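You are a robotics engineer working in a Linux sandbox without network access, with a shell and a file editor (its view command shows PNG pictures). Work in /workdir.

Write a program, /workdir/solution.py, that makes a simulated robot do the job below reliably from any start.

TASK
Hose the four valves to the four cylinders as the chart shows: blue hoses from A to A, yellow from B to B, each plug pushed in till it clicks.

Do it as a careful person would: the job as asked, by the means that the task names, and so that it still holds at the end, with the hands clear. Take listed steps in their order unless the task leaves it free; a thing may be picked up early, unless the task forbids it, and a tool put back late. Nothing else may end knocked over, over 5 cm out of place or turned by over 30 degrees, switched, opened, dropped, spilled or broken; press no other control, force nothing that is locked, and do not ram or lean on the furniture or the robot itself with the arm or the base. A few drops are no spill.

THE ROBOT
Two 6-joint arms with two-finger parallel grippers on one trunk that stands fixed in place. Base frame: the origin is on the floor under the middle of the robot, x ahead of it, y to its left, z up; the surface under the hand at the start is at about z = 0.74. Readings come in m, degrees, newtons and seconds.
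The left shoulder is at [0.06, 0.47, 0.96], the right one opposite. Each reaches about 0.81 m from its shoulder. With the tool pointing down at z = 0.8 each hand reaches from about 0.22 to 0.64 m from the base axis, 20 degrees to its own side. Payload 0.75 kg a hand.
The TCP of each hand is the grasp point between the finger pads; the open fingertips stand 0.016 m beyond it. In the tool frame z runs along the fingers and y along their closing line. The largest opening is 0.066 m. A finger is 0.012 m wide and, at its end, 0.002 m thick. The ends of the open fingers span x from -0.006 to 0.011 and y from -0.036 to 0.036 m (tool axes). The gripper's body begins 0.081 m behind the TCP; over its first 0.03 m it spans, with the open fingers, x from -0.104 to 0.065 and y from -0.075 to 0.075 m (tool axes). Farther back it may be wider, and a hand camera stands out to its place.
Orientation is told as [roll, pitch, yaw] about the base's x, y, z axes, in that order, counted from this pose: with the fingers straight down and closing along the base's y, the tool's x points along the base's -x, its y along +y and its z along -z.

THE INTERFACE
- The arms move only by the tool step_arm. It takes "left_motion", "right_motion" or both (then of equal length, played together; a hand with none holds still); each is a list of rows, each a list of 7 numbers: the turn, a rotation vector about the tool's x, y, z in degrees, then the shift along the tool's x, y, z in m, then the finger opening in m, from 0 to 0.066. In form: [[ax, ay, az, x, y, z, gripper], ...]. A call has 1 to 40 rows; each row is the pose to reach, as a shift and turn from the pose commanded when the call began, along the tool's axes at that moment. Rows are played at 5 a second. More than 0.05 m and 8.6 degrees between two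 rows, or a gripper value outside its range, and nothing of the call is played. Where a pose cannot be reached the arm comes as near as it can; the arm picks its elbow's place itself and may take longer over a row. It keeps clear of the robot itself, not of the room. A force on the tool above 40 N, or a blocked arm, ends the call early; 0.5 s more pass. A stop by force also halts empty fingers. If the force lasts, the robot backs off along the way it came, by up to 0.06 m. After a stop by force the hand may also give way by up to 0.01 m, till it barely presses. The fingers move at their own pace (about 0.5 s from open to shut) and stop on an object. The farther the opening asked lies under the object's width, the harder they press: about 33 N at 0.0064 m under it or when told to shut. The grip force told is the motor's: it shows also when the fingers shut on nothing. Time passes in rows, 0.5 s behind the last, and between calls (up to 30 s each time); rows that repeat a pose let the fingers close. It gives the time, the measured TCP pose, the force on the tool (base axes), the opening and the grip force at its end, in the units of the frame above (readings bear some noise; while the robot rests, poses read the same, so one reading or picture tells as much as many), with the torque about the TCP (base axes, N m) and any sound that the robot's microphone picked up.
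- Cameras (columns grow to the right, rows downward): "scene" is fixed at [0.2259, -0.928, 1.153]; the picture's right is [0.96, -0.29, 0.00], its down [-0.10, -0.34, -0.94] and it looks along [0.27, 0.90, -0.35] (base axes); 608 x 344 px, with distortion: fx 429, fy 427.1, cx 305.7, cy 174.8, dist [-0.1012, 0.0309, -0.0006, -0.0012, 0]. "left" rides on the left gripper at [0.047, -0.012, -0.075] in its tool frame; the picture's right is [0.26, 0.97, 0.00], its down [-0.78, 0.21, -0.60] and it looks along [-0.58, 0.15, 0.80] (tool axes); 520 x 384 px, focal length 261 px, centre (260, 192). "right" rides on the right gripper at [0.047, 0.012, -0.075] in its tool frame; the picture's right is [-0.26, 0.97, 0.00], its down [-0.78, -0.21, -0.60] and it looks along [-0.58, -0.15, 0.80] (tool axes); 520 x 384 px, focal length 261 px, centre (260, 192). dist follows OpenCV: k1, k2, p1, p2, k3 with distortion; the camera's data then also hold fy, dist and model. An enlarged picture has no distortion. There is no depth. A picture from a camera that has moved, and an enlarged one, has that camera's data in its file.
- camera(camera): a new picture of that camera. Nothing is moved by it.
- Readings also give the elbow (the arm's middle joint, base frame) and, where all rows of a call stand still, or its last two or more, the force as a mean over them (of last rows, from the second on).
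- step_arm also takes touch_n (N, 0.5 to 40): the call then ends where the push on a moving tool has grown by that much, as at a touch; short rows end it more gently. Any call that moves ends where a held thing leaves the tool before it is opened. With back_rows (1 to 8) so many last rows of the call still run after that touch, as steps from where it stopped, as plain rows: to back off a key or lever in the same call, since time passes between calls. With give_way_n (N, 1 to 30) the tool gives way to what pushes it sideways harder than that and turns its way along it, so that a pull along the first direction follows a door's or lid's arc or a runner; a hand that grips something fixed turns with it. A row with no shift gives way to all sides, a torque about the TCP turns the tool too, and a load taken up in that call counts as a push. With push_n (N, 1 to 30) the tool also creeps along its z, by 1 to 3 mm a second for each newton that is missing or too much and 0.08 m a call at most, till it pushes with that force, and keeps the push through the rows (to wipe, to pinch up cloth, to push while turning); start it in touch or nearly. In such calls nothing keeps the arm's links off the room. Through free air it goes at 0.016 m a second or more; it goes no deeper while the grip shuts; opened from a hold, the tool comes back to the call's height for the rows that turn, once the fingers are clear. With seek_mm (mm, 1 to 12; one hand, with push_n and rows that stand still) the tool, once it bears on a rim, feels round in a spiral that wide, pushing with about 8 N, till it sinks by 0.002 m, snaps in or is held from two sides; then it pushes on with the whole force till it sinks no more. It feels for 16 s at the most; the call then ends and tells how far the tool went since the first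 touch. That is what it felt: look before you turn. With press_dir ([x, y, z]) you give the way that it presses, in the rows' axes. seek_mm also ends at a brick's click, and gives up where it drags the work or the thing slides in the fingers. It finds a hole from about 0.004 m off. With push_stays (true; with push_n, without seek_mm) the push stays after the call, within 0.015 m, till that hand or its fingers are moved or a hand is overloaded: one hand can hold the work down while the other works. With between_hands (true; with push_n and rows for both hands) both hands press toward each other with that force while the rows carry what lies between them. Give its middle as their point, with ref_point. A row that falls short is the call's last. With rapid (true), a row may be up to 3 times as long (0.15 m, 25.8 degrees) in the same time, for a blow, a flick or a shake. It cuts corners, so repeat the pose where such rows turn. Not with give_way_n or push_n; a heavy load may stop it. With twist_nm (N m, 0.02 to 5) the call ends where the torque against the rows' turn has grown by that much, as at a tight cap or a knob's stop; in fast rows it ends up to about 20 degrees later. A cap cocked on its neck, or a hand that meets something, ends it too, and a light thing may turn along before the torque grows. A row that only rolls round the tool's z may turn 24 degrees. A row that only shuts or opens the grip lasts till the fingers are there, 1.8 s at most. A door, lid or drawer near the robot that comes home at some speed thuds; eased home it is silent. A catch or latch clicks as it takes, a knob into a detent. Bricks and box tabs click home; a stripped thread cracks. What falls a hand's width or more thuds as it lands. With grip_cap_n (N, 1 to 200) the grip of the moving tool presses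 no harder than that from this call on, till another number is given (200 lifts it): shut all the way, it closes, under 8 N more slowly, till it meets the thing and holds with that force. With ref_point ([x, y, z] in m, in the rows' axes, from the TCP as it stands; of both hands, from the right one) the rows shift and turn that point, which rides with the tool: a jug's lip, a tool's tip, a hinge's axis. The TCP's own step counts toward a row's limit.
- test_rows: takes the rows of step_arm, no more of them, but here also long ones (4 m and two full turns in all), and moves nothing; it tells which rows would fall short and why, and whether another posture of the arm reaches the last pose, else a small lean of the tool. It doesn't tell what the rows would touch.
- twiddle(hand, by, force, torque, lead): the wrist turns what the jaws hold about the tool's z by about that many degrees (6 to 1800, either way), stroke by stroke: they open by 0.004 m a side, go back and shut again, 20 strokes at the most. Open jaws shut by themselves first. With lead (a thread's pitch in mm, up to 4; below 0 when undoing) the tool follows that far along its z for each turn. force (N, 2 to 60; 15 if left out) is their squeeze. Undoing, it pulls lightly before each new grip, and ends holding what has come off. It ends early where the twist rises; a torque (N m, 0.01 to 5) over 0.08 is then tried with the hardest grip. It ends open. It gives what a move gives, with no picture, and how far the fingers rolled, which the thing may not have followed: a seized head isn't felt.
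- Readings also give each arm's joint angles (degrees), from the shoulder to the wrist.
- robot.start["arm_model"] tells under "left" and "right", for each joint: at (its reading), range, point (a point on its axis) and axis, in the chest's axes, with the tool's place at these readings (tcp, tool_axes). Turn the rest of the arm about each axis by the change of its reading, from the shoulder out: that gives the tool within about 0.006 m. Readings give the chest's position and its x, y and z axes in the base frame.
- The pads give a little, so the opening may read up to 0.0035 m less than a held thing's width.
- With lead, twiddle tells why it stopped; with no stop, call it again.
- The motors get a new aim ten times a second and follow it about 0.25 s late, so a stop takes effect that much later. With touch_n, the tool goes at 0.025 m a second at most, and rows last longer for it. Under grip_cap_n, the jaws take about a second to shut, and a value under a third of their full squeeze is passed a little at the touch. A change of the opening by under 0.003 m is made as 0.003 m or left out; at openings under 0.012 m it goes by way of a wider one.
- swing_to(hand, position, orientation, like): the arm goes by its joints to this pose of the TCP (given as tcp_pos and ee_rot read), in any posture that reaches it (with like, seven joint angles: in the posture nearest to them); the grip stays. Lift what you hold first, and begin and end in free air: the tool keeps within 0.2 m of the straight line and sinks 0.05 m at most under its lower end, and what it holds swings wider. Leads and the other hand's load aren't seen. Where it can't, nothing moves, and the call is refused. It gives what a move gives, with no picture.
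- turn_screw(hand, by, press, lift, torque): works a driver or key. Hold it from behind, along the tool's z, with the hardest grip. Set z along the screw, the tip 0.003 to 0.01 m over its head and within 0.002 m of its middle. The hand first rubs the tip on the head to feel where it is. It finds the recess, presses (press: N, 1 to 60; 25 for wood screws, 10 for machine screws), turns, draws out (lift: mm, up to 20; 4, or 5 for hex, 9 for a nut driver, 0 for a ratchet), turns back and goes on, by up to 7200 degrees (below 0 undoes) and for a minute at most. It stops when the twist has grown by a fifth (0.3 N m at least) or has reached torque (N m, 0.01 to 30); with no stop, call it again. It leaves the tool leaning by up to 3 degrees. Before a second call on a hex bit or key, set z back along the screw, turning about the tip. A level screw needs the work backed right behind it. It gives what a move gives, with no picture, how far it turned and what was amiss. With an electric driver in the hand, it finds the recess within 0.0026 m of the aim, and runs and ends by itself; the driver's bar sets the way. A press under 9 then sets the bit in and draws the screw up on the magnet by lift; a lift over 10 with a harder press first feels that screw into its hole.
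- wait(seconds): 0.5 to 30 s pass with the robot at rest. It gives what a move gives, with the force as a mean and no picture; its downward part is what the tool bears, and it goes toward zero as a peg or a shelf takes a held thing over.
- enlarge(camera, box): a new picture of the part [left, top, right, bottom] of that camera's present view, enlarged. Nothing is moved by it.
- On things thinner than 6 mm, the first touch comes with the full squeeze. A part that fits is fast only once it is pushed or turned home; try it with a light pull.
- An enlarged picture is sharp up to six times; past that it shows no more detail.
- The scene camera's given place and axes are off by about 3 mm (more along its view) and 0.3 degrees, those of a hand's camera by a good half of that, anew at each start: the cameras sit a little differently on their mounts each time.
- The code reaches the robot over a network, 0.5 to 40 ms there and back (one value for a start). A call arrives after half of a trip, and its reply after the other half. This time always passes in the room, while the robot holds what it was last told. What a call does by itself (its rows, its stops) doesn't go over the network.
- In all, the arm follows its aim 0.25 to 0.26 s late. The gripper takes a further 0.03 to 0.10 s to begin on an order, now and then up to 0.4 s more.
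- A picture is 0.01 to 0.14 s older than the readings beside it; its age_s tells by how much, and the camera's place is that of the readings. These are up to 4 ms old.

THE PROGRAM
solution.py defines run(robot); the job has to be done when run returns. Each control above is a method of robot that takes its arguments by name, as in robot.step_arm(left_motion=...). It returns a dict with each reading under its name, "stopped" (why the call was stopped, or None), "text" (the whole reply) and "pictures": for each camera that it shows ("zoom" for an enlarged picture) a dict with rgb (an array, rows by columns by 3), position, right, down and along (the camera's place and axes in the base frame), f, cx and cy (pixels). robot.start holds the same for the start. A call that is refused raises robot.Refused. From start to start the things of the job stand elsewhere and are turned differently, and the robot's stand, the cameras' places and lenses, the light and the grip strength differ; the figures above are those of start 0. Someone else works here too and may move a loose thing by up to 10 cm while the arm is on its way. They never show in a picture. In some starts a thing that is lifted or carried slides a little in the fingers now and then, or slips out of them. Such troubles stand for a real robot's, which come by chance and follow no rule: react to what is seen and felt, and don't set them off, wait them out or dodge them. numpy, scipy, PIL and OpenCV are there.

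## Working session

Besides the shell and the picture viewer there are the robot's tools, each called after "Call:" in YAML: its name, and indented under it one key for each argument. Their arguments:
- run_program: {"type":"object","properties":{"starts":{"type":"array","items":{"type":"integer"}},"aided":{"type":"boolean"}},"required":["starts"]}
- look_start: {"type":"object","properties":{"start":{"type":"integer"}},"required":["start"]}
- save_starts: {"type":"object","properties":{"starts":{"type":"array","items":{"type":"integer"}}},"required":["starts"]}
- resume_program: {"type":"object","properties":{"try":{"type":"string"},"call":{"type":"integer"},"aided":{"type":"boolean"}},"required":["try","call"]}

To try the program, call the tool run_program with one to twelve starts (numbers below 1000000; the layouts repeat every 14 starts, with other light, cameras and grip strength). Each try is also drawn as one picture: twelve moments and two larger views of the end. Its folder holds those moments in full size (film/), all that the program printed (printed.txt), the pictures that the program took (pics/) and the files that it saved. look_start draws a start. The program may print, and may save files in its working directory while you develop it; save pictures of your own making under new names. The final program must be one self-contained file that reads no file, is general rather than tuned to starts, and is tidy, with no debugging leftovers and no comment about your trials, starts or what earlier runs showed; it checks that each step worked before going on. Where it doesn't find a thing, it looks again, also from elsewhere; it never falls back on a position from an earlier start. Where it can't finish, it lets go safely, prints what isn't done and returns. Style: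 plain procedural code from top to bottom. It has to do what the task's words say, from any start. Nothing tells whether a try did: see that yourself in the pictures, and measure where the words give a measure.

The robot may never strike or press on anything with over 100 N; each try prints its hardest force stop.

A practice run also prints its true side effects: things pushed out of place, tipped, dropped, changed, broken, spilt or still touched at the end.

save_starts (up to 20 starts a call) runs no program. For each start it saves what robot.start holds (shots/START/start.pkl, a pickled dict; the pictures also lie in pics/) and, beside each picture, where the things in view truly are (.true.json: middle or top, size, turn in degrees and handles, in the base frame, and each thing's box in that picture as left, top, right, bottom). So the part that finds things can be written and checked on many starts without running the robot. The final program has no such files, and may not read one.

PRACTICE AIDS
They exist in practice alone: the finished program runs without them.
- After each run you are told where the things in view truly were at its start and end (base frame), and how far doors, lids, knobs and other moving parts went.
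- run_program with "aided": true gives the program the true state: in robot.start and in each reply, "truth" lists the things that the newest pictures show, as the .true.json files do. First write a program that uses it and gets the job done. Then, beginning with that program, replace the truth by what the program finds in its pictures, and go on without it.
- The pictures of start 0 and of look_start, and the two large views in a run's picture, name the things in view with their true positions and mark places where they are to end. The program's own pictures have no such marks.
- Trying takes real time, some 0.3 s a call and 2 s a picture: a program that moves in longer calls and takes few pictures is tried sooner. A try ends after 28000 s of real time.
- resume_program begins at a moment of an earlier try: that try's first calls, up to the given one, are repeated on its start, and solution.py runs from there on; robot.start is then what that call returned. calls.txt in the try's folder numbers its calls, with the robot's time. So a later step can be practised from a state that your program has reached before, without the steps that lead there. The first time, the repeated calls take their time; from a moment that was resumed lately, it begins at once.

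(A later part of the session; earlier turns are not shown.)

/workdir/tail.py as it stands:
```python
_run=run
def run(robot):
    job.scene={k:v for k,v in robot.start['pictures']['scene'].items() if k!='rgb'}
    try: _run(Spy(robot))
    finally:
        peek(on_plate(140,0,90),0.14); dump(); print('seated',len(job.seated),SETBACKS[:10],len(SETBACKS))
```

```bash
cd /workdir && ls && wc -l src/*.py && cat mk.sh mkfinal.sh res.sh && diff -r src src_043 | head -200
```

```text
D.pkl
D2.pkl
board.py
cal.py
dev.py
dev_tail.py
ed.py
fin.py
final.py
fitdims.py
fitq.py
fitq2.py
held.pkl
held2.pkl
ld.py
lib.py
lib0.py
lib1.py
lib2.py
m.png
m_scene.png
mid.py
mk.sh
mkfinal.sh
mont.py
near.pkl
near2.pkl
ov.pkl
pics
plug.py
res.sh
runs
shots
sim.py
sl.py
solution.py
src
src_020
src_021
src_027
src_029
src_032
src_037
src_038
src_043
st.py
start0
state1.pkl
t.py
t_ch.py
t_ch2.py
t_h.py
t_h2.py
t_o.py
t_ov.py
t_plan.py
t_s.py
tail.py
tail_96.py
tail_c.py
tail_hook.py
tail_ins.py
tail_rest.py
tail_sd.py
tail_sw.py
tail_x.py
tl.py
  447 src/a_arm.py
  220 src/b_plate.py
  241 src/c_plug.py
  166 src/e_steps.py
  634 src/f_job.py
  125 src/g_chart.py
   70 src/h_run.py
 1903 total
#!/bin/bash
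# usage: mk.sh tail.py  -> solution.py ; also lib.py (no tail)
cat src/[a-w]_*.py > lib.py
cat lib.py dev_tail.py $1 > solution.py
cat >> lib.py <<'EOT'
def dbg(*a): pass
def note(*a): pass
def log(*a): pass
def extra(): pass
EOT
#!/bin/bash
cat src/[a-w]_*.py | grep -v '#DEV$' > final.py
python3 - <<'EOT'
import ast,re,collections
src=open('/workdir/final.py').read(); tree=ast.parse(src)
for i,l in enumerate(src.split('\n'),1):
    if len(l)>120: print('long',i,l.strip()[:60])
names=collections.Counter(n.id for n in ast.walk(tree) if isinstance(n,ast.Name) and isinstance(n.ctx,ast.Load))
import builtins
defined=set(dir(builtins))
for n in ast.walk(tree):
    if isinstance(n,(ast.FunctionDef,ast.ClassDef)): defined.add(n.name)
    if isinstance(n,ast.Name) and isinstance(n.ctx,ast.Store): defined.add(n.id)
    if isinstance(n,ast.arg): defined.add(n.arg)
    if isinstance(n,ast.alias): defined.add(n.asname or n.name)
    if isinstance(n,ast.ExceptHandler) and n.name: defined.add(n.name)
print('undefined',[n for n in names if n not in defined])
print('unused',[n for n in defined-set(dir(builtins)) if not names[n] and n!='_'])
for f in ast.walk(tree):
    if isinstance(f,ast.FunctionDef):
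        loads={n.id for n in ast.walk(f) if isinstance(n,ast.Name) and isinstance(n.ctx,ast.Load)}
        un=[a.arg for a in f.args.args if a.arg not in loads]+[n.id for n in ast.walk(f) if isinstance(n,ast.Name) and isinstance(n.ctx,ast.Store) and n.id not in loads and n.id!='_']
        if un: print('unused in',f.name,un)
print(len(src.split('\n')),'lines')
EOT
#!/bin/bash
# usage: res.sh tail.py RUN CALL  -> solution.py with the state of runs/RUN/state_CALL.pkl embedded
./mk.sh $1
echo "STATE_N=$3" >> solution.py
echo "STATE='$(base64 -w0 runs/$2/state_$3.pkl)'" >> solution.py
diff -r src/c_plug.py src_043/c_plug.py
8d7
< PLUG_HEIGHT = 30 * MM  # over its port
193,199d191
< def strip_along(picture, centre, axis, start, end, half_width):
<     """The pixels of a strip along a plug's axis that faces the camera; its measures are in mm."""
<     along, across = np.meshgrid(np.arange(start, end) * MM, np.arange(-half_width, half_width + 1) * MM)
<     sideways = unit(np.cross(axis, centre - picture.camera[0]))
<     return project(picture, centre + along[..., None] * axis + across[..., None] * sideways)
< 
< 
202c194,197
<     behind, ahead = (sample(found, strip_along(picture, centre, way * axis, 22, 42, 2)).max(0).mean() for way in (-1, 1))
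---
>     along, across = np.meshgrid(np.arange(22, 42) * MM, np.arange(-2, 3) * MM)
>     sideways = unit(np.cross(axis, centre - picture.camera[0]))
>     behind, ahead = (sample(found, project(picture, centre + way * along[..., None] * axis
>                                            + across[..., None] * sideways)).max(0).mean() for way in (-1, 1))
204,208d198
< 
< 
< def hose_at_stem(picture, centre, axis):
<     pixels = strip_along(picture, centre, axis, 13.5, 25, 7)
<     return sum(sample(colour_map(picture, colour), pixels).mean() for colour in COLOURS.values()) > 0.2
diff -r src/f_job.py src_043/f_job.py
62,63c62,63
<         return fit_plug([picture], colour, start, lean, holder=(p, R), **options, prior=lambda c, a: np.r_[
<             (c - start) @ R / MM / [slide, 0.8, slide], np.degrees(a - lean) @ R / [twist, 1, twist]])
---
>         return fit_plug([picture], colour, start, lean, lambda c, a: np.r_[
>             (c - start) @ R / MM / [slide, 0.8, slide], np.degrees(a - lean) @ R / [twist, 1, twist]], (p, R), **options)
113c113
<     """Lets go and parks a hand. If it hooks a laid hose, it sinks till that is slack and rises elsewhere."""
---
>     """Lets go and parks a hand. If it catches a laid hose on the way, it sinks till that is slack and rises elsewhere."""
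414,426d413
< def stir(hand, port, azimuth, radius):
<     """Circles the held plug over a port, so that a hose under its sleeve slips off instead of being pinched."""
<     place = port_place(port)
<     p, R = upright(job.arm[hand].plug, place + 0.006 * UP, azimuth)
<     middles, radii = gripper_balls(hand)
<     lowest = ((p + middles @ R.T)[:, 2] - radii)[radii > 0.02].min()
<     p[2] += max(place[2] + PLUG_HEIGHT + 0.002 - lowest, 0)
<     spiral = [p + radius * min(k / 7, 1) * level(azimuth + 135 + 45 * k) for k in range(1, 17)]
<     route = [posture(hand, point, R) for point in (p, *spiral, p)]
<     dbg('STIR', port, radius, round((p[2] - pose(hand)[0][2]) * 1000), sum(ease(q) > 0 and off_platform(hand, q, 0.005) for q in route))  #DEV
<     follow(hand, [q for q in route if ease(q) > 0 and off_platform(hand, q, 0.005)], 0.012)
< 
< 
432,435d418
<     def look():
<         settle(hand, *over(hole, 7), -UP)
<         return measure_held(hand, COLOURS[port[2]], undisturbed=True)
< 
438,441d420
<     picture, failed_before = look(), len(job.approached[port]) > 1
<     if failed_before or hose_at_stem(picture, *plug_of(hand)):
<         stir(hand, port, azimuth, 0.03 if failed_before else 0.022)
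<         picture = None
443c422,423
<         (seen, share), picture = fit_hole(picture or look(), place), None
---
>         settle(hand, *over(hole, 7), -UP)
>         seen, share = fit_hole(measure_held(hand, COLOURS[port[2]], undisturbed=True), place)
474,475c454
<         sliding = (ends[0] - ends[-1])[2] > 0.011 or np.linalg.norm((ends[1] - ends[-1])[:2]) > 0.0025
<         if "snap" in job.sounds or sliding or job.reply[hand + "_force"][2] > 33.5:
---
>         if "snap" in job.sounds or (ends[0] - ends[-1])[2] > 0.011 or np.linalg.norm((ends[1] - ends[-1])[:2]) > 0.0025:
483,485c462
<     if "snap" not in job.sounds:
<         return proud < 0
<     return proud < (1.7 if force <= 25 else 1) * MM  # under a hard push it may click with a hose pinched
---
>     return proud < (1.7 * MM if "snap" in job.sounds else 0)
```

```bash
cd /workdir && cat src/e_steps.py
```

```text
# ---------------------------------------------------------------- getting ready

# Outer points of the gripper in the tool frame: fingertips, bar, camera and the bracket opposite it.
HULL = np.array([(x, s * y, z) for s in (-1, 1) for x, y, z in (
    (2, 36, 16), (30, 75, -81), (-30, 75, -81), (66, 25, -72), (-104, 21, -98), (-104, 21, -140))]) * MM


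def off_platform(hand, command, margin=0.0):
    """Whether a command keeps the gripper clear of the platform that the robot's arms stand on."""
    hull = np.vstack([p + HULL @ R.T for p, R in (read_pose(hand, command), true_pose(hand, command))])
    return np.all((hull[:, 0] > 0.184 + margin) | (hull[:, 2] > 0.855))


def parked(hand):
    p = np.array([0.33, 0.28 * SIDE[hand], 1.04])
    return posture(hand, p, slanted(-UP, level(heading(hand, p)), 15))


def look_from(hand, q):
    job.arm[hand].opening = WIDE_OPEN
    travel({hand: [q]})


def viewpoints(hand, target, count, higher=0.0):
    """Postures, as unlike each other as can be, from which the hand's camera sees the target."""
    found = []
    for yaw, slant, roll, distance in itertools.product((0, -30, 30), (15, 0, 30, -15), (0, -40, 40, -80, 80),
                                                        (0.33, 0.28)):
        R = slanted(-UP, level(heading(hand, target) + yaw), slant) @ rot_z(roll)
        p = aimed(hand, R, target, distance + higher)
        q, hull = posture(hand, p, R), p + HULL @ R.T
        if ease(q) > 5 and hull[:, 2].min() > TABLE + 0.13 + higher and hull[:, 0].max() < target[0] + 0.12:
            found.append(q)
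    chosen = found[:1]
    while len(chosen) < min(count, len(found)):
        chosen.append(max(found, key=lambda q: min(np.linalg.norm((q - c) * [2, 2, 2, 2, 2, 0.7]) for c in chosen)))
    return chosen


def find_plate():
    """Finds the plate and calibrates both arms on it."""
    job.plate, job.views = None, []
    for hand in HANDS:
        swing(hand, parked(hand))
    for hand in HANDS:
        for x, y in ((0.43, 0), (0.4, 0.12), (0.4, -0.12), (0.52, 0), (0.33, 0)):
            target = on_plate(*PLATE_MIDDLE / MM) if job.plate else np.array([x, y, TABLE + 0.04])
            views = viewpoints(hand, target, 1)
            if views:
                look_from(hand, views[0])
                if note_plate(hand, shoot(hand), rough=True):
                    calibrate()
                    break
        else:
            raise Setback("the plate isn't in sight")
        left_over = viewpoints(hand, on_plate(*PLATE_MIDDLE / MM), 7)[1:]
        while left_over:
            left_over.sort(key=lambda q: np.abs(q - joints(hand)).max())
            look_from(hand, left_over.pop(0))
            picture = shoot(hand)
            if note_plate(hand, picture) or note_plate(hand, picture, rough=True):
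                calibrate()
        travel({hand: [parked(hand)]})
    if any(sum(view[0] == hand for view in job.views) < 4 for hand in HANDS):
        raise Setback("the plate shows in too few views")


# ---------------------------------------------------------------- planning

SLANTS = (48, 56)  # between the fingers and a plug that is to be pushed in
GREATEST_SLANT = 62
STEEP = 90  # takes a plug out of a crowd
FINGERTIP = np.array([7, 0, 16]) * MM
AJAR = 0.024
COLOURS = {"A": "blue", "B": "yellow"}
PORTS = [(kind, k, letter) for kind in ("valve", "cylinder") for k in range(4) for letter in "AB"]


def port_place(port):
    kind, k, letter = port
    if kind == "valve":
        return on_plate(VALVE_X[letter], VALVE_Y[k], VALVE_TOP)
    return on_plate(CYLINDER_X[letter], CYLINDER_Y[k], CYLINDER_TOP)


def held_at(slant, deeper=0.0):
    """A plug's middle and axis in the tool frame when it is held at this slant."""
    across, _, axis = rot_y(slant).T
    return FINGERTIP - 4 * MM * axis + (deeper + 6 * MM - 9 * MM * across[0]) * across, axis


def upright(held, tip, azimuth, down=-UP):
    """The tool pose that holds a plug with its stem pointing down and ending at `tip`."""
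    centre, axis = held
    R = slanted(down, level(azimuth), 90) @ slanted(axis, UP, 90).T
    return tip - R @ (centre + STEM_END * axis), R


def gripper_balls(hand):
    """Middles, in the tool frame, and radii of balls that cover the camera, the bar and the half-open fingers."""
    balls = [(52, -14 * SIDE[hand], -86, 21)] + [(0, y, -105, 32) for y in (-50, 0, 50)]
    balls += [(2.5, s * (AJAR / 2 / MM + 1.5 + 0.22 * back), 16 - back, 5.5 + 0.22 * back)
              for s in (-1, 1) for back in (15, 30, 45, 60)]
    return np.array(balls)[:, :3] * MM, np.array(balls)[:, 3] * MM


def approaches(hand, port, held):
    """Azimuths from which a hand can plug a port, the cost of each, and what a plug in each other port adds."""
    place, others = port_place(port), np.array([port_place(other) for other in PORTS])
    (middles, radii), elsewhere, found = gripper_balls(hand), np.array([other != port for other in PORTS]), []
    for azimuth in np.arange(-100, 1, 5) * SIDE[hand]:
        p, R = upright(held, place - 0.011 * UP, azimuth)
        room = min(ease(posture(hand, p + height * UP, R)) for height in (0, 0.06))
        if room < 0 or not off_platform(hand, pressing(hand, posture(hand, p, R), place, -30)):
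            continue
        offsets = (p + middles @ R.T)[:, None] - others

        def crowding(height, radius):
            gaps = np.hypot(np.linalg.norm(offsets[..., :2], axis=2), np.maximum(offsets[..., 2] - height, 0))
            return np.maximum(6 - ((gaps - radii[:, None]).min(0) - radius) / MM, 0) ** 2

        sight = np.linspace(place, p + R @ job.arm[hand].mount[0], 12)[3:, None, :2] - others[:, :2]
        hiding = np.maximum(14 - np.linalg.norm(sight, axis=2).min(0) / MM, 0) ** 2
        added = (crowding(0.024, SLEEVE_RADIUS) + 0.05 * crowding(0.06, 0.004) + hiding) * elsewhere
        strain = 0.3 * max(12 - room, 0) ** 2 + 0.001 * (azimuth - heading(hand, place)) ** 2
        found.append((azimuth, strain + crowding(-0.008, 0.008).clip(0, 400) @ elsewhere, added))
    return [np.array(column) for column in zip(*found)]


def best_approach(options, taken, tried=()):
    """The cost and azimuth of the best approach while these ports have plugs in them; a new one is preferred."""
    if not options:
        return 1e6, None
    azimuths, costs, added = options
    costs = costs + added @ [port in taken for port in PORTS] + sum(np.abs(azimuths - old) < 18 for old in tried)
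    return costs.min(), azimuths[costs.argmin()]


def plan(links):
    """Orders the hoses so that the hands meet no earlier plug; gives (hand, port, slant) twice for each.

    The B hoses come last, as they sag onto the A ports between their ends."""
    options = {(hand, port, slant): [approaches(hand, port, held_at(slant + error)) for error in (-4, 0, 2)]
               for hand in HANDS for link in links for port in link for slant in SLANTS}

    def end(hand, port, taken):
        cost, slant = min((np.mean([best_approach(way, taken)[0] for way in options[hand, port, slant]])
                           + 4 * (slant - SLANTS[0]), slant) for slant in SLANTS)
        return cost, (hand, port, slant)

    @functools.cache
    def rest(left):
        if not left:
            return 0, []
        taken, choices = set(job.seated).union(*(link for link in links if link not in left)), []
        for link in [link for link in left if link[0][2] == "A"] or left:
            later_cost, later = rest(tuple(other for other in left if other != link))
            for hand, ports in itertools.product(HANDS, (link, link[::-1])):
                first, second = end(hand, ports[0], taken), end(OTHER[hand], ports[1], taken | {ports[0]})
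                choices.append((first[0] + second[0] + later_cost, [(first[1], second[1])] + later))
        return min(choices, key=lambda choice: choice[0])

    dbg('plan cost', round(rest(tuple(links))[0]))  #DEV
    return rest(tuple(links))[1]
```

```bash
cd /workdir && sed -n 1,330p src/f_job.py
```

```text
# ---------------------------------------------------------------- held plugs

SLACK = 1.7
LEAST_GRIP, GREATEST_GRIP = 0.009, 0.0127  # the fingers' opening on a sleeve
ABOVE_LOOPS = 0.19  # a laid hose may stand this high over its ports


def plug_of(hand):
    p, R = pose(hand)
    return p + R @ job.arm[hand].plug[0], R @ job.arm[hand].plug[1]


def stem_end(hand):
    centre, axis = plug_of(hand)
    return centre + STEM_END * axis


def in_port(hand, port):
    off = stem_end(hand) - port_place(port)
    return off[2] < -3 * MM and np.linalg.norm(off[:2]) < 8 * MM


def holds(hand):
    return job.arm[hand].plug is not None and opening(hand) > MM


def close_on(hand, centre, axis):
    """Shuts the fingers on a plug, which they bring to their middle plane, and lets go of anything else.

    Gives the width at which they stopped."""
    p, R = pose(hand)
    job.arm[hand].plug = R.T @ (centre - p) * [1, 0, 1], unit(R.T @ axis * [1, 0, 1])
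    grip(hand, 0)
    dbg('closed', hand, opening(hand), describe(hand))  #DEV
    width = opening(hand)
    if not LEAST_GRIP < width < GREATEST_GRIP:
        let_go(hand)
    return width


def let_go(hand):
    job.arm[hand].plug = None
    grip(hand, AJAR)


def back_off(hand):
    p, R = pose(hand)
    follow(hand, [near(hand, p - 0.04 * R[:, 2] + 0.015 * UP, R)], 0.02)


def measure_held(hand, colour, undisturbed=False):
    """Measures how the plug sits in the fingers and notes whether it was seen there; gives the picture.

    A hose across the plug misleads the fit, so an undisturbed plug counts as moved only if that shows clearly."""
    arm, (p, R), (centre, axis) = job.arm[hand], pose(hand), plug_of(hand)
    picture = close_up(hand, centre + 0.006 * axis, 0.03)

    def fit(shift, tilt, slide=4, twist=2.5, **options):
        start, lean = centre + shift * MM * axis, rot(tilt * R[:, 1]) @ axis
        return fit_plug([picture], colour, start, lean, holder=(p, R), **options, prior=lambda c, a: np.r_[
            (c - start) @ R / MM / [slide, 0.8, slide], np.degrees(a - lean) @ R / [twist, 1, twist]])

    c, a, share = fit(0, 0)
    if share < 0.8:
        c, a, share = max((fit(*start) for start in itertools.product((0, 4, -4, 9), (0, 7, -7, 18, -18))),
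                          key=lambda found: found[2] - 0.002 * angle_between(found[1], axis))
        if tail_lead(picture, colour_map(picture, colour), c, a) < -0.1:
            c, a, share = max([(c, a, share)] + [fit(0, tilt) for tilt in (170, 180, 190)], key=lambda found: found[2])
    if undisturbed and share < 0.8:
        unmoved = fit(0, 0, 0.1, 0.2, searches=(0.7, 0.5, 0.5))
        dbg('  unmoved', round(share, 2), round(unmoved[2], 2))  #DEV
        if unmoved[2] > max(share - 0.22, 0.45):
            c, a, share = unmoved
    log('held', hand, picture, colour, c, a)  #DEV
    dbg('held', hand, round(share, 2), np.round((c - centre) @ R * 1000, 1), np.round(np.degrees(a - axis) @ R, 1), opening(hand))  #DEV
    arm.seen = share > 0.45
    if arm.seen:
        arm.plug = R.T @ (c - p), R.T @ a
    return picture


def well_held(hand, port, slack=1):
    """Whether a hand holds a plug so that it can push it into this port; with slack, at least stand it there."""
    if not holds(hand) or not job.arm[hand].seen or opening(hand) < LEAST_GRIP:
        return False
    centre, axis = job.arm[hand].plug
    slant = np.degrees(np.arctan2(axis[0], axis[2]))
    deeper, _, farther = (centre - held_at(slant)[0]) @ rot_y(slant) / MM
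    limits = np.array([14, 6, 7, 400]) * slack
    return np.all(np.abs([slant - 52, deeper, farther, approach(hand, port, (centre, axis))[0]]) < limits)


def approach(hand, port, held):
    return best_approach(approaches(hand, port, held), job.seated | job.standing, job.approached[port])


def raised(hand, height):
    p, R = pose(hand)
    return near(hand, np.r_[p[:2], max(p[2], height)], R)


def park(hand):
    travel({hand: [raised(hand, 0.97), parked(hand)]})


# Ways out of a hose's loop: how far ahead and aside the hand rises, and at which slant.
ESCAPES = ((0.04, 0, 75), (0.02, 0.05, 48), (0.02, -0.05, 48), (0.05, 0, 30), (-0.04, 0, 75), (0.06, 0, 48))


def withdraw(hand):
    """Lets go and parks a hand. If it hooks a laid hose, it sinks till that is slack and rises elsewhere."""
    let_go(hand)
    try:
        back_off(hand)
        return park(hand)
    except Stop as trouble:
        setback(trouble)  #DEV
        print(f"The {hand} hand is held back: {trouble}.")
    p, R = pose(hand)
    azimuth = azimuth_of(np.cross(R[:, 1], UP))
    for ahead, aside, slant in ESCAPES:
        low = np.r_[p[:2], np.clip(p[2] - 0.05, 0.87, 0.92)]
        shift, tilted = rot_z(azimuth) @ [ahead, aside, 0], slanted(-UP, level(azimuth), slant)
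        try:
            follow(hand, [near(hand, low + shift / 2, slanted(-UP, level(azimuth), SLANTS[0]))], 0.02)
            get_in_step(hand)
            follow(hand, [near(hand, low + shift + height * UP, tilted) for height in (0.04, 0.16)], 0.015)
            return park(hand)
        except Setback as trouble:
            setback(trouble)  #DEV
            print(f"The {hand} hand is held back: {trouble}.")
    raise Setback("a hand is caught", weight=8)


# ---------------------------------------------------------------- taking a hose off the table

LOOKOUTS = ((150, 220), (290, 215), (20, 230), (150, 340), (300, 330), (20, 340), (390, 200), (150, 450))
FINGER_EDGES = np.array([(2.5 + x * (5.5 + 0.25 * back), y * (AJAR / 2 / MM + outer * (3 + 0.43 * back)), 16 - back)
                         for x, y, outer, back in itertools.product((-1, 1), (-1, 1), (0, 1), range(0, 60, 4))]) * MM


def grasp_pose(plug, way, slant, yaw, roll):
    axis = way * level(azimuth_of(plug.axis) + yaw)
    R = rot(roll * axis) @ slanted(axis, -UP, slant)
    return plug.centre - R @ held_at(slant, (1.5 - 0.1 * abs(roll)) * MM)[0], R


def off_plate(p, R):
    """Whether a half-open gripper near the table keeps clear of the plate and of all that stands on it."""
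    points = np.r_[FINGER_EDGES, HULL[HULL[:, 2] < 0]]
    x, y, z = ((p + points @ R.T - job.plate[0]) @ job.plate[1] / MM).T
    beyond = np.maximum.reduce([np.abs(y) - PLATE_HALF_WIDTH, -x, x - PLATE_LENGTH])
    return np.all(z > np.select([beyond < -25, beyond < -6, (beyond < 8) & (points[:, 2] < -0.05)], [95, 45, 18], -99))


def overlap(p, R, plug):
    """By how many mm the half-open fingers would come down on a lying plug's neighbours."""
    offsets = (p + FINGER_EDGES @ R.T)[:, None] - plug.neighbours
    offsets[..., 2] = np.maximum(offsets[..., 2] - 2 * MM, 0)
    return max(6 - np.linalg.norm(offsets, axis=2).min(initial=1) / MM, 0)


def grasps(hand, plug, wanted):
    """The ways to take a lying plug, each with its cost."""
    found = []
    for how in itertools.product((1, -1), (*SLANTS, STEEP), (0, -10, 10, -20, 20), (0, -8, 8, -16, 16)):
        (way, slant, yaw, roll), (p, R) = how, grasp_pose(plug, *how)
        room = min(ease(posture(hand, p + height * UP, R)) for height in (0, 0.1))
        if room > 0 and off_plate(p, R) and off_platform(hand, pressing(hand, posture(hand, p, R), p, -3), 0.005):
            cost = 0.1 * max(10 - room, 0) ** 2 + 0.01 * yaw ** 2 + 0.015 * roll ** 2 + 3 * (slant != wanted)
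            # Steep fingers wedge a neighbour aside, slanted ones land on it.
            cost += 25 + 2 * overlap(p, R, plug) if slant == STEEP else 12 * overlap(p, R, plug)
            found.append((cost + 35 * (way < 0), how))
    return found


def pick(hand, colour, plug, how):
    p, R = grasp_pose(plug, *how)
    job.arm[hand].opening = AJAR
    travel({hand: [reach(hand, p + height * UP, R) for height in (0.1, 0.04)]})
    picture = close_up(hand, plug.centre, 0.04)
    score, centre, axis = spot_plug(picture, colour, plug.centre, plug.axis, 0.012, (-10, 0, 10))
    centre, axis, share = fit_plug([picture], colour, centre, axis, lying)
    log('pick', hand, picture, colour, centre, axis)  #DEV
    dbg('pick', hand, how, round(score, 2), round(share, 2), np.round((centre - plug.centre) * 1000, 1), axis)  #DEV
    if score < 0.35 or share < 0.5 or angle_between(axis, plug.axis) > 15:
        raise Setback("the plug isn't where it was")
    plug.centre, plug.axis = centre, axis
    p, R = grasp_pose(plug, *how)
    settle(hand, p + 0.018 * UP, R, -UP)
    glide(hand, p, R)
    dbg('at plug', np.round((pose(hand)[0] - p) * 1000, 1))  #DEV
    if np.linalg.norm(pose(hand)[0] - p) > 0.006:
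        grip(hand, 2 * AJAR)  # drags aside what the fingers have landed on
        raise Setback("the fingers don't get down to the plug")
    close_on(hand, centre, axis)
    if not holds(hand):
        raise Setback("the fingers didn't close on the plug alone")
    glide(hand, p + 0.06 * UP, R, 0.015)


def lay_out(hand, colour, plug, how):
    """Puts a plug that had to be taken from its stem's side down again, where it can be taken well."""
    found, shifts, choices = colour_map(plug.picture, colour), np.arange(-0.12, 0.13, 0.03), []
    for x, y, angle in itertools.product(shifts, shifts, range(-150, 151, 30)):
        moved = SimpleNamespace(centre=plug.centre + [x, y, 0], axis=level(azimuth_of(plug.axis) + angle))
        along, across, _ = (moved.centre - job.plate[0]) @ job.plate[1] / MM
        if 40 < along < 280 and 50 < abs(across) - PLATE_HALF_WIDTH < 260:
            poses = [grasp_pose(moved, *way) for way in (how, (1, SLANTS[0], 0, 0))]
            down, again = (posture(hand, *pose) for pose in poses)
            if min(ease(down), ease(again)) > 8 and np.abs(down - joints(hand)).max() < 170 and \
                    all(off_plate(*pose) for pose in poses):
                # A plug keeps its new direction best if its hose trails behind it.
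                cost = 2 * np.hypot(x, y) - [x, y] @ moved.axis[:2] + 0.0005 * abs(angle) - 0.004 * min(ease(again), 25)
                choices.append((cost + 4 * clutter(plug.picture, found, moved.centre, moved.axis, 0.04), moved))
    if choices:
        p, R = grasp_pose(min(choices, key=lambda choice: choice[0])[1], *how)
        dbg('lay out', p, azimuth_of(min(choices, key=lambda choice: choice[0])[1].axis))  #DEV
        travel({hand: [reach(hand, p + 0.03 * UP, R)]}, step=0.015)
        glide(hand, p + 0.001 * UP, R)
        let_go(hand)
        travel({hand: [raised(hand, p[2] + 0.1)]})


def times_tried(plug, how):
    return sum(np.linalg.norm(plug.centre - spot) < 0.012 and (how[1] == STEEP) == (slant == STEEP)
               for spot, slant in job.tried)


def survey(hand, colour, x, y, slant):
    """Looks at a part of the table; gives the ways to take the plugs that lie there, each with its cost."""
    R = slanted(level(-90 * SIDE[hand]), -UP, SLANTS[0])
    q = posture(hand, aimed(hand, R, on_plate(x, y * SIDE[hand], 6), 0.32, (0, -100)), R)
    if ease(q) < 0:
        return []
    look_from(hand, q)
    picture = shoot(hand)
    log('survey', hand, picture, colour, None, None)  #DEV
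    return [(cost + 150 * plug.doubt + 40 * plug.centre[0] + 35 * times_tried(plug, how), plug, how)
            for plug in plugs_on_table(picture, colour) for cost, how in grasps(hand, plug, slant)]


def fetch(colour, slants):
    """Looks for a loose hose of this colour and takes it by a plug."""
    hands = sorted(HANDS, key=lambda hand: hand != job.finder.get(colour))
    first_looks = LOOKOUTS[:3] if colour in job.finder else LOOKOUTS[:1]
    for lookouts, hand in itertools.product((first_looks, LOOKOUTS), hands):
        for x, y in lookouts:
            choices = survey(hand, colour, x, y, slants[hand])
            if choices:
                _, plug, how = min(choices, key=lambda choice: choice[0])
                job.finder[colour] = hand
                job.tried.append((plug.centre, how[1]))
                pick(hand, colour, plug, how)
                return lay_out(hand, colour, plug, how) if how[0] < 0 else None
        park(hand)
    raise Setback(f"no loose {colour} hose is in sight and reach", weight=8)


# ---------------------------------------------------------------- taking the second plug

# Azimuths of the holding and the catching hand. A hanging hose bows to one side, and where it bows
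# toward the catching hand, that hand's bracket pushes it away; each pair turns the bow another way.
# Under 65 the holder's wrist would roll right round and wind the hose on the fingers.
CATCHES = ((85, 80), (70, 35), (98, 95))


def find_hanging(hand, colour, centre, axis, radius, turns=(0,)):
    """The middle and axis of a plug that hangs within a radius of this place, or None."""
    picture = close_up(hand, centre, radius + 0.022)
    scales = (0.75, 0.87, 1, 1.15, 1.3) if radius > 0.03 else (0.93, 1, 1.07)
    tilts, spread = ((0, -12, 12), 8) if len(turns) > 1 else ((0,), 3)
    score, start, lean = spot_plug(picture, colour, centre, axis, radius, turns, scales)
    hinge = unit(np.cross(lean, start - picture.camera[0]))

    def fit(guess):
        return fit_plug([picture], colour, start, guess, lambda c, a: np.r_[
            (c - start) / (radius / 3 + 0.002), np.degrees(a - guess) / spread])

    centre, axis, share = max((fit(rot(tilt * hinge) @ lean) for tilt in tilts),
                              key=lambda found: found[2] - 0.002 * angle_between(found[1], axis))
    log('upright', hand, picture, colour, centre, axis)  #DEV
    dbg('upright', hand, round(score, 2), round(share, 2), np.round(centre, 4), np.round(np.degrees(axis[:2])))  #DEV
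    return (centre, axis) if score > 0.4 and share > 0.45 else None


def at_rest(hand, colour, site, azimuth):
    """Waits till the hanging plug is still; gives its middle and axis, which leans if the hose is kinked."""
    last, misses = None, 0
    for look in range(14):
        found = last and find_hanging(hand, colour, *last, 0.02, (-8, 0, 8))
        if found and angle_between(found[1], last[1]) < 4 and \
                np.abs((found[0] - last[0]) @ rot_z(azimuth) * [0.3, 1, 1]).max() < 0.002:
            return found
        last = found or find_hanging(hand, colour, site, -UP, 0.07, range(-45, 46, 15))
        misses += last is None
        if misses == 3:
            break
        pause(0.5 if look < 5 else 2)
    if last is None:
        raise Setback("no hanging plug shows")
    return last


def catching(hand, held, centre, axis, azimuth):
    """The pose that takes a hanging plug; the closing fingers right a small sideways lean themselves."""
    sideways = level(azimuth + 90)
    for righted in (0.17, 0.35, 0.6):
        down = unit(axis - sideways * np.clip(axis @ sideways, -righted, righted))
        p, R = upright(held, centre + STEM_END * down, azimuth, down)
        if ease(posture(hand, p, R)) > 2:
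            break
    return p, R


def catch(hand, colour, site, azimuth, slant):
    """Closes a hand on the hanging plug from the side.

    If the plug backs away, the bracket is pushing its hose; a greater slant draws the bracket back."""
    (centre, axis), held = at_rest(hand, colour, site, azimuth), held_at(slant, 2 * MM)
    dbg('hangs', np.round((centre - site) * 1000), np.round(np.degrees(axis @ rot_z(azimuth))[:2]))  #DEV
    p, R = catching(hand, held, centre, axis, azimuth)
    forward = R @ np.cross(held[1], [0, 1, 0])
    job.arm[hand].opening = AJAR
    settle(hand, p - 0.03 * forward, R, forward)
    for look in range(8):
        found = find_hanging(hand, colour, centre, axis, 0.012)
        if not found:
```

```bash
cd /workdir && sed -n 330,640p src/f_job.py; cat src/h_run.py; cat tail.py tail_rest.py
```

```text
        if not found:
            break
        off = (found[0] - R @ held[0] - pose(hand)[0]) @ rot_z(azimuth) / MM
        dbg('  off', off.round(1), round(slant))  #DEV
        if look and off[0] > 4 and slant < GREATEST_SLANT:
            slant = min(slant + 2 + 0.4 * off[0], GREATEST_SLANT)
            centre, held = centre + 2 * MM * forward, held_at(slant, 2 * MM)
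            R = catching(hand, held, centre, axis, azimuth)[1]
        elif np.any(np.abs(off) > [2, 3.5, 2.5]):
            centre = found[0]
        else:
            close_on(hand, *found)
            if holds(hand):
                return measure_held(hand, colour)
        glide(hand, centre - R @ held[0], R)
    raise Setback("the plug keeps out of the fingers")


def hanging(holder):
    """Where a hose's lower plug is to hang, from which azimuth it is taken, and the holding hand's pose."""
    site = np.array([np.clip(on_plate(100, 0, 0)[0], 0.37, 0.41), 0.05 * SIDE[holder], TABLE + 0.26])
    facing, azimuth = SIDE[holder] * np.array(CATCHES[job.offers[holder] % len(CATCHES)])
    R = slanted(level(-facing), -UP, 0)
    centre, axis = job.arm[holder].plug
    return site, azimuth, site + (0.315 + 0.04 * (R @ axis)[2]) * UP + 0.06 * R @ axis * [1, 1, 0] - R @ centre, R


def hand_over(holder, colour, slant):
    """Lets the hose hang from one hand, above the laid hoses, and takes its lower plug with the other."""
    hand, side = OTHER[holder], SIDE[holder]
    (site, azimuth, over, R), p = hanging(holder), pose(holder)[0]
    job.offers[holder] += 1
    lifted = [raised(holder, 1.05)] if p[2] < 1 and abs(p[1] - job.plate[0][1]) < 0.17 else []
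    aside = np.array([np.clip(p[0], 0.32, 0.43), side * np.clip(side * p[1], 0.02, 0.35), over[2]])
    ready, axes = upright(held_at(slant, 2 * MM), site - STEM_END * UP - 0.09 * level(azimuth), azimuth)
    job.arm[hand].opening = WIDE_OPEN
    travel({holder: lifted + [near(holder, aside, R), reach(holder, over, R)],
            hand: [parked(hand)] * (len(lifted) + 1) + [reach(hand, ready, axes)]}, step=0.025)
    pause(1.5)
    measure_held(holder, colour)
    catch(hand, colour, site, azimuth, slant)
    travel({holder: [near(holder, over + [0, 0.09 * side, -0.07], R), beside(holder, stem_end(hand) + 0.03 * UP)]})


def hang_from(holder):
    """Brings one end of a hose that both hands hold over the other, and lets go of the lower end."""
    hand, (site, azimuth, over, R) = OTHER[holder], hanging(holder)
    below = near(hand, *upright(held_at(SLANTS[0]), site + 0.04 * UP, azimuth))
    halfway = near(holder, over + [0, 0.09 * SIDE[holder], -0.07], R)
    travel({holder: [raised(holder, 1), halfway, reach(holder, over, R)], hand: [raised(hand, 1), below]}, step=0.025)
    withdraw(hand)


def beside(hand, point):
    """The easiest posture that holds the hand's plug upright a little way to its own side of a point."""
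    held = job.arm[hand].plug if job.arm[hand].plug[1][0] > 0 else held_at(SLANTS[0])
    tip = point + [0, 0.15 * SIDE[hand], 0]
    poses = [upright(held, tip, -azimuth * SIDE[hand]) for azimuth in range(30, 91, 10)]
    return near(hand, *max(poses, key=lambda pose: min(ease(posture(hand, *pose)), 20) + 3 * abs(pose[1][1, 2])))


# ---------------------------------------------------------------- plugging in

HOSE_SPAN = 0.25  # two upright plugs of one hose can be held this far apart


def hover(hand, port, mate, held):
    """Brings a hand over a port from as high as its hose allows, while the other hand's plug follows.

    Gives the azimuth of its approach."""
    _, azimuth = approach(hand, port, held)
    if azimuth is None:
        raise Setback("the port is out of reach as the plug is held")
    job.approached[port].append(azimuth)
    place, height = port_place(port), ABOVE_LOOPS
    if holds(hand) and mate in job.seated:
        height = min(height, np.sqrt(max(HOSE_SPAN ** 2 - np.sum((place - port_place(mate)) ** 2), 0.08 ** 2)))
    routes = {hand: [near(hand, *upright(held, place + h * UP, azimuth)) for h in (height, 0.06)]}
    if holds(OTHER[hand]):
        routes[OTHER[hand]] = [beside(OTHER[hand], place + h * UP) for h in (ABOVE_LOOPS, 0.16)]
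    travel(routes)
    return azimuth


def stir(hand, port, azimuth, radius):
    """Circles the held plug over a port, so that a hose under its sleeve slips off instead of being pinched."""
    place = port_place(port)
    p, R = upright(job.arm[hand].plug, place + 0.006 * UP, azimuth)
    middles, radii = gripper_balls(hand)
    lowest = ((p + middles @ R.T)[:, 2] - radii)[radii > 0.02].min()
    p[2] += max(place[2] + PLUG_HEIGHT + 0.002 - lowest, 0)
    spiral = [p + radius * min(k / 7, 1) * level(azimuth + 135 + 45 * k) for k in range(1, 17)]
    route = [posture(hand, point, R) for point in (p, *spiral, p)]
    dbg('STIR', port, radius, round((p[2] - pose(hand)[0][2]) * 1000), sum(ease(q) > 0 and off_platform(hand, q, 0.005) for q in route))  #DEV
    follow(hand, [q for q in route if ease(q) > 0 and off_platform(hand, q, 0.005)], 0.012)


def find_hole(hand, port, azimuth):
    """Feeds the stem of the held plug into a port; gives the place of the port's hole."""
    def over(point, height):
        return upright(job.arm[hand].plug, point + height * MM * UP, azimuth)

    def look():
        settle(hand, *over(hole, 7), -UP)
        return measure_held(hand, COLOURS[port[2]], undisturbed=True)

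    place = hole = port_place(port)
    travel({hand: [reach(hand, *over(place, 30))]})
    picture, failed_before = look(), len(job.approached[port]) > 1
    if failed_before or hose_at_stem(picture, *plug_of(hand)):
        stir(hand, port, azimuth, 0.03 if failed_before else 0.022)
        picture = None
    for offsets in ((0, 0), (0, 1.3), (0, -1.3), (0, 0), (0.7, -0.7)):
        (seen, share), picture = fit_hole(picture or look(), place), None
        dbg('hole', round(share, 2), np.round((seen - place) @ rot_z(azimuth) * 1000, 1))  #DEV
        LOG[-1]['port'] = seen  #DEV
        if not well_held(hand, port, SLACK):
            raise Setback("the plug has moved in the fingers")
        hole = seen if share > 0.6 else place
        for offset in offsets:
            aim = hole + offset * MM * level(azimuth)
            settle(hand, *over(aim, 2.5), -UP)
            t0 = (stem_end(hand) - hole) @ rot_z(azimuth) * 1000  #DEV
            follow(hand, [reach(hand, *over(aim, height)) for height in (0, -2)])
            t1 = (stem_end(hand) - hole) @ rot_z(azimuth) * 1000  #DEV
            press(hand, reach(hand, *over(aim, -3)), aim, -9)
            dbg('try', offset, t0.round(1), t1.round(1), np.round((stem_end(hand) - hole) @ rot_z(azimuth) * 1000, 1), np.round(job.reply[hand + '_force'] @ rot_z(azimuth)))  #DEV
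            off = stem_end(hand) - hole
            if off[2] < -3.3 * MM and np.linalg.norm(off[:2]) < 4 * MM:
                return hole
            glide(hand, *over(aim, 6))
    raise Setback("the stem doesn't find the hole")


def push_home(hand, port, hole, azimuth):
    """Pushes a plug whose stem is in a hole ever harder, till it clicks or slides in the fingers.

    True if it clicked and its sleeve is down on the collar."""
    q = reach(hand, *upright(job.arm[hand].plug, hole - 0.009 * UP, azimuth))
    ends = [stem_end(hand)]
    for force in (14, 20, 25, 30, 34):
        press(hand, q, hole, -force)
        dbg('push', force, np.round((stem_end(hand) - hole) @ rot_z(azimuth) * 1000, 1), np.round(job.reply[hand + '_force'] @ rot_z(azimuth)), np.round(joints(hand) - q, 1), job.sounds)  #DEV
        ends.append(stem_end(hand))
        sliding = (ends[0] - ends[-1])[2] > 0.011 or np.linalg.norm((ends[1] - ends[-1])[:2]) > 0.0025
        if "snap" in job.sounds or sliding or job.reply[hand + "_force"][2] > 33.5:
            break
    press(hand, q, hole, -3, 4)
    measure_held(hand, COLOURS[port[2]])
    proud = (plug_of(hand)[0] - hole)[2] - SLEEVE_HALF
    dbg('SEAT', port, job.sounds, np.round((plug_of(hand)[0] - hole) * 1000, 1), job.arm[hand].seen)  #DEV
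    if not job.arm[hand].seen:
        return "snap" in job.sounds
    if "snap" not in job.sounds:
        return proud < 0
    return proud < (1.7 if force <= 25 else 1) * MM  # under a hard push it may click with a hose pinched


def take_standing(hand, port, azimuth, held):
    """Closes a hand on the plug that stands in a port."""
    centre = port_place(port) + (SLEEVE_HALF + (port not in job.seated) * 2.5 * MM) * UP
    p, R = upright(held, centre - STEM_END * UP, azimuth)
    job.arm[hand].opening = AJAR
    settle(hand, p - 0.03 * level(azimuth) + 0.004 * UP, R, level(azimuth))
    glide(hand, p, R)
    if close_on(hand, centre, -UP) <= LEAST_GRIP:
        job.standing.discard(port)
        raise Setback("the fingers find no plug in the port")
    if not holds(hand):
        raise Setback("a hose lies between the fingers and the plug")
    measure_held(hand, COLOURS[port[2]])


def draw_out(hand, port):
    """Pulls the held plug out of its port, rocking it if it sits tight."""
    (p, R), place = pose(hand), port_place(port)
    for force, tilt in ((8, 0), (16, 0), (23, 0), (23, 6), (23, -6), (25, 9), (25, -9)):
        rocked = rot(tilt * unit(np.cross(UP, R[:, 2])))
        press(hand, reach(hand, place + rocked @ (p - place), rocked @ R), place, force)
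        dbg('pull', force, np.round((pose(hand)[0] - p) * 1000, 1), job.reply[hand + '_force'], job.sounds)  #DEV
        if (pose(hand)[0] - p)[2] > 0.007:
            break
    glide(hand, p + max((pose(hand)[0] - p)[2], 0.02) * UP, R)
    measure_held(hand, COLOURS[port[2]])
    if not holds(hand) or in_port(hand, port):
        let_go(hand)
        raise Setback("the plug doesn't come out")
    job.seated.discard(port)
    job.standing.discard(port)
    travel({hand: [near(hand, p + 0.09 * UP, R)]})


def plug_in(hand, port, mate, slant):
    """Seats the plug that a hand holds, or the one that stands loose in the port."""
    fresh = held_at(slant, 3 * MM)
    held = job.arm[hand].plug if holds(hand) else fresh
    dbg('plug_in', hand, port, *approach(hand, port, held), describe(hand))  #DEV
    azimuth, hole = hover(hand, port, mate, held), port_place(port)
    if holds(hand):
        job.standing.add(port)
        job.sounds = ""
        hole = find_hole(hand, port, azimuth)
    for last_try in (False, False, True):
        if not holds(hand):
            take_standing(hand, port, azimuth, fresh)
        before = job.arm[hand].plug[0]
        if push_home(hand, port, hole, azimuth):
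            job.standing.discard(port)
            job.seated.add(port)
            return withdraw(hand)
        centre, axis = job.arm[hand].plug
        if last_try or (np.linalg.norm(centre - before) < 2.5 * MM and angle_between(axis, fresh[1]) < 10):
            draw_out(hand, port)
            raise Setback("the plug doesn't go home; a hose may lie under it")
        let_go(hand)
        back_off(hand)
        setback('regrip')  #DEV


def unplug(hand, port, mate, slant):
    held = held_at(slant, 3 * MM)
    take_standing(hand, port, hover(hand, port, mate, held), held)
    draw_out(hand, port)


# ---------------------------------------------------------------- the job

def recover(ends):
    """Brings the hands into free air after a setback."""
    for hand, port, _ in ends:
        try:
            if holds(hand) and in_port(hand, port):
                let_go(hand)
            if holds(hand):
                job.standing.discard(port)
                job.seated.discard(port)
                travel({hand: [raised(hand, 0.87)]})
                get_in_step(hand)
                measure_held(hand, COLOURS[port[2]])
            elif np.abs(joints(hand) - parked(hand)).max() > 5 or not job.arm[hand].in_step:
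                withdraw(hand)
                get_in_step(hand)
        except Setback as trouble:
            dbg('IN RECOVER', trouble)  #DEV
            print(f"The {hand} hand didn't get clear: {trouble}.")


def set_down(ends):
    """Lowers the held hose beside the plate, lets go of it and parks the hands."""
    tethered = any(port in job.seated | job.standing for _, port, _ in ends)
    for hand in HANDS:
        try:
            if holds(hand) and holds(OTHER[hand]):
                hang_from(hand)
            if holds(hand) and tethered:
                travel({hand: [raised(hand, 0.9), beside(hand, on_plate(135, -150 * SIDE[hand], 110))]}, step=0.02)
            elif holds(hand):
                R = slanted(level(-90 * SIDE[hand]), -UP, SLANTS[0])
                spots = [on_plate(130, y * SIDE[hand], z) for y, z in ((380, 400), (380, 270), (250, 60), (250, 20))]
                travel({hand: [raised(hand, 1.12)] + [near(hand, spot, R) for spot in spots]}, step=0.02)
        except Setback as trouble:
            print(f"The {hand} hand can't lower its plug: {trouble}.")
        job.arm[hand].plug = None
        recover([(hand, None, None)])


def next_step(ends):
    """Takes the next step toward a laid hose; its ends are (hand, port, slant) in the order of plugging."""
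    colour, slants = COLOURS[ends[0][1][2]], {hand: slant for hand, _, slant in ends}
    holders = [hand for hand in HANDS if holds(hand)]
    (hand, port, slant), (other, mate, other_slant) = sorted(ends, key=lambda end: end[1] in job.seated)
    if port in job.standing and hand not in holders:
        plug_in(hand, port, mate, slant)
    elif mate in job.seated:
        if well_held(hand, port, SLACK):
            plug_in(hand, port, mate, slant)
        else:
            unplug(other, mate, port, other_slant)
    elif not holders:
        job.offers = dict.fromkeys(HANDS, 0)
        fetch(colour, slants)
    elif len(holders) == 1 and job.offers[holders[0]] > len(CATCHES):
        set_down(ends)  # a hose that has curled up or wound round the hand straightens as it is taken anew
    elif len(holders) == 1:
        hand_over(holders[0], colour, slants[OTHER[holders[0]]])
    elif ill_held := [hand for hand, port, _ in ends if not well_held(hand, port)]:
        dbg('ILL HELD', ill_held, [describe(h) for h in ill_held])  #DEV
        hang_from(OTHER[ill_held[0]])
    else:
        plug_in(hand, port, mate, slant)


def connect(ends):
    """Lays one hose, going on from each setback as long as that makes sense."""
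    patience, job.offers = 20, dict.fromkeys(HANDS, 0)
    while patience > 0 and not all(port in job.seated for _, port, _ in ends):
        try:
            patience -= 0.5
            next_step(ends)
        except Setback as trouble:
            setback(trouble)  #DEV
            print(f"Setback: {trouble}.")
            patience -= trouble.weight
            recover(ends)
    return patience > 0


# ---------------------------------------------------------------- from start to end

def insist(step):
    """Runs a step with empty hands, and again after a setback."""
    for _ in range(2):
        try:
            return step()
        except Setback as trouble:
            setback(trouble)  #DEV
            print(f"Setback: {trouble}.")
            recover([(hand, None, None) for hand in HANDS])
    return step()


def check_ports():
    """Looks over the laid hoses; a port in which no plug shows, but the open hole, is seated no longer."""
    middle, unseen, empty = on_plate(*PLATE_MIDDLE / MM), set(job.seated), set()
    ring = np.array([level(a) + UP for a in range(0, 360, 30)]) * 4 * MM
    for hand in HANDS:
        for q in viewpoints(hand, middle, 3, higher=0.14):
            if unseen:
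                look_from(hand, q)
                picture = close_up(hand, middle, 0.2)
                found = {letter: colour_map(picture, colour) for letter, colour in COLOURS.items()}
                dbg('check', hand, [round(float(sample(found[port[2]], project(picture, port_place(port) + ring[None])).mean()), 2) for port in PORTS])  #DEV
                log('check', hand, picture, None, None, None)  #DEV
                for port in list(unseen):
                    place = port_place(port)
                    if sample(found[port[2]], project(picture, place + ring[None])).mean() > 0.4:
                        unseen.remove(port)
                    elif fit_hole(close_up(hand, place, 0.02), place)[1] > 0.7:
                        empty.add(port)
                        dbg('EMPTY', port)  #DEV
        travel({hand: [parked(hand)]})
    job.seated -= unseen & empty


def still_open(links):
    return [link for link in links if not job.seated.issuperset(link)]


def lay_hoses(links):
    for _ in range(3):
        for ends in plan(still_open(links)):
            save('state_%d.pkl' % job.robot.n); dbg('HOSE', ends)  #DEV
            if not connect(ends):
                set_down(ends)
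                raise Setback("a hose can't be plugged in")
        insist(check_ports)
        if not still_open(links):
            return
    raise Setback("a plug doesn't stay in its port")


def run(robot):
    begin(robot)
    links = []
    try:
        insist(find_plate)
        links = insist(read_chart)
        lay_hoses(links)
        print("Done: all eight hoses are plugged in as the chart shows.")
    except Setback as trouble:
        recover([(hand, None, None) for hand in HANDS])
        print(f"Stopped: {trouble}.")
        missing = [f"{COLOURS[letter]} hose from valve {valve + 1} to cylinder {cylinder + 1} (counted from the left)"
                   for (_, valve, letter), (_, cylinder, _) in still_open(links)]
        print("Not done:", "; ".join(missing) if links else "all hoses")
_run=run
def run(robot):
    job.scene={k:v for k,v in robot.start['pictures']['scene'].items() if k!='rgb'}
    try: _run(Spy(robot))
    finally:
        peek(on_plate(140,0,90),0.14); dump(); print('seated',len(job.seated),SETBACKS[:10],len(SETBACKS))
def run(robot):
    restore(robot)
    links=[(("valve",v,l),("cylinder",c,l)) for v,c in enumerate((1,0,3,2)) for l in 'AB']
    try: lay_hoses(links)
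    finally:
        peek(on_plate(140,0,90),0.14); dump(); print('seated',len(job.seated),SETBACKS[:10],len(SETBACKS))
```

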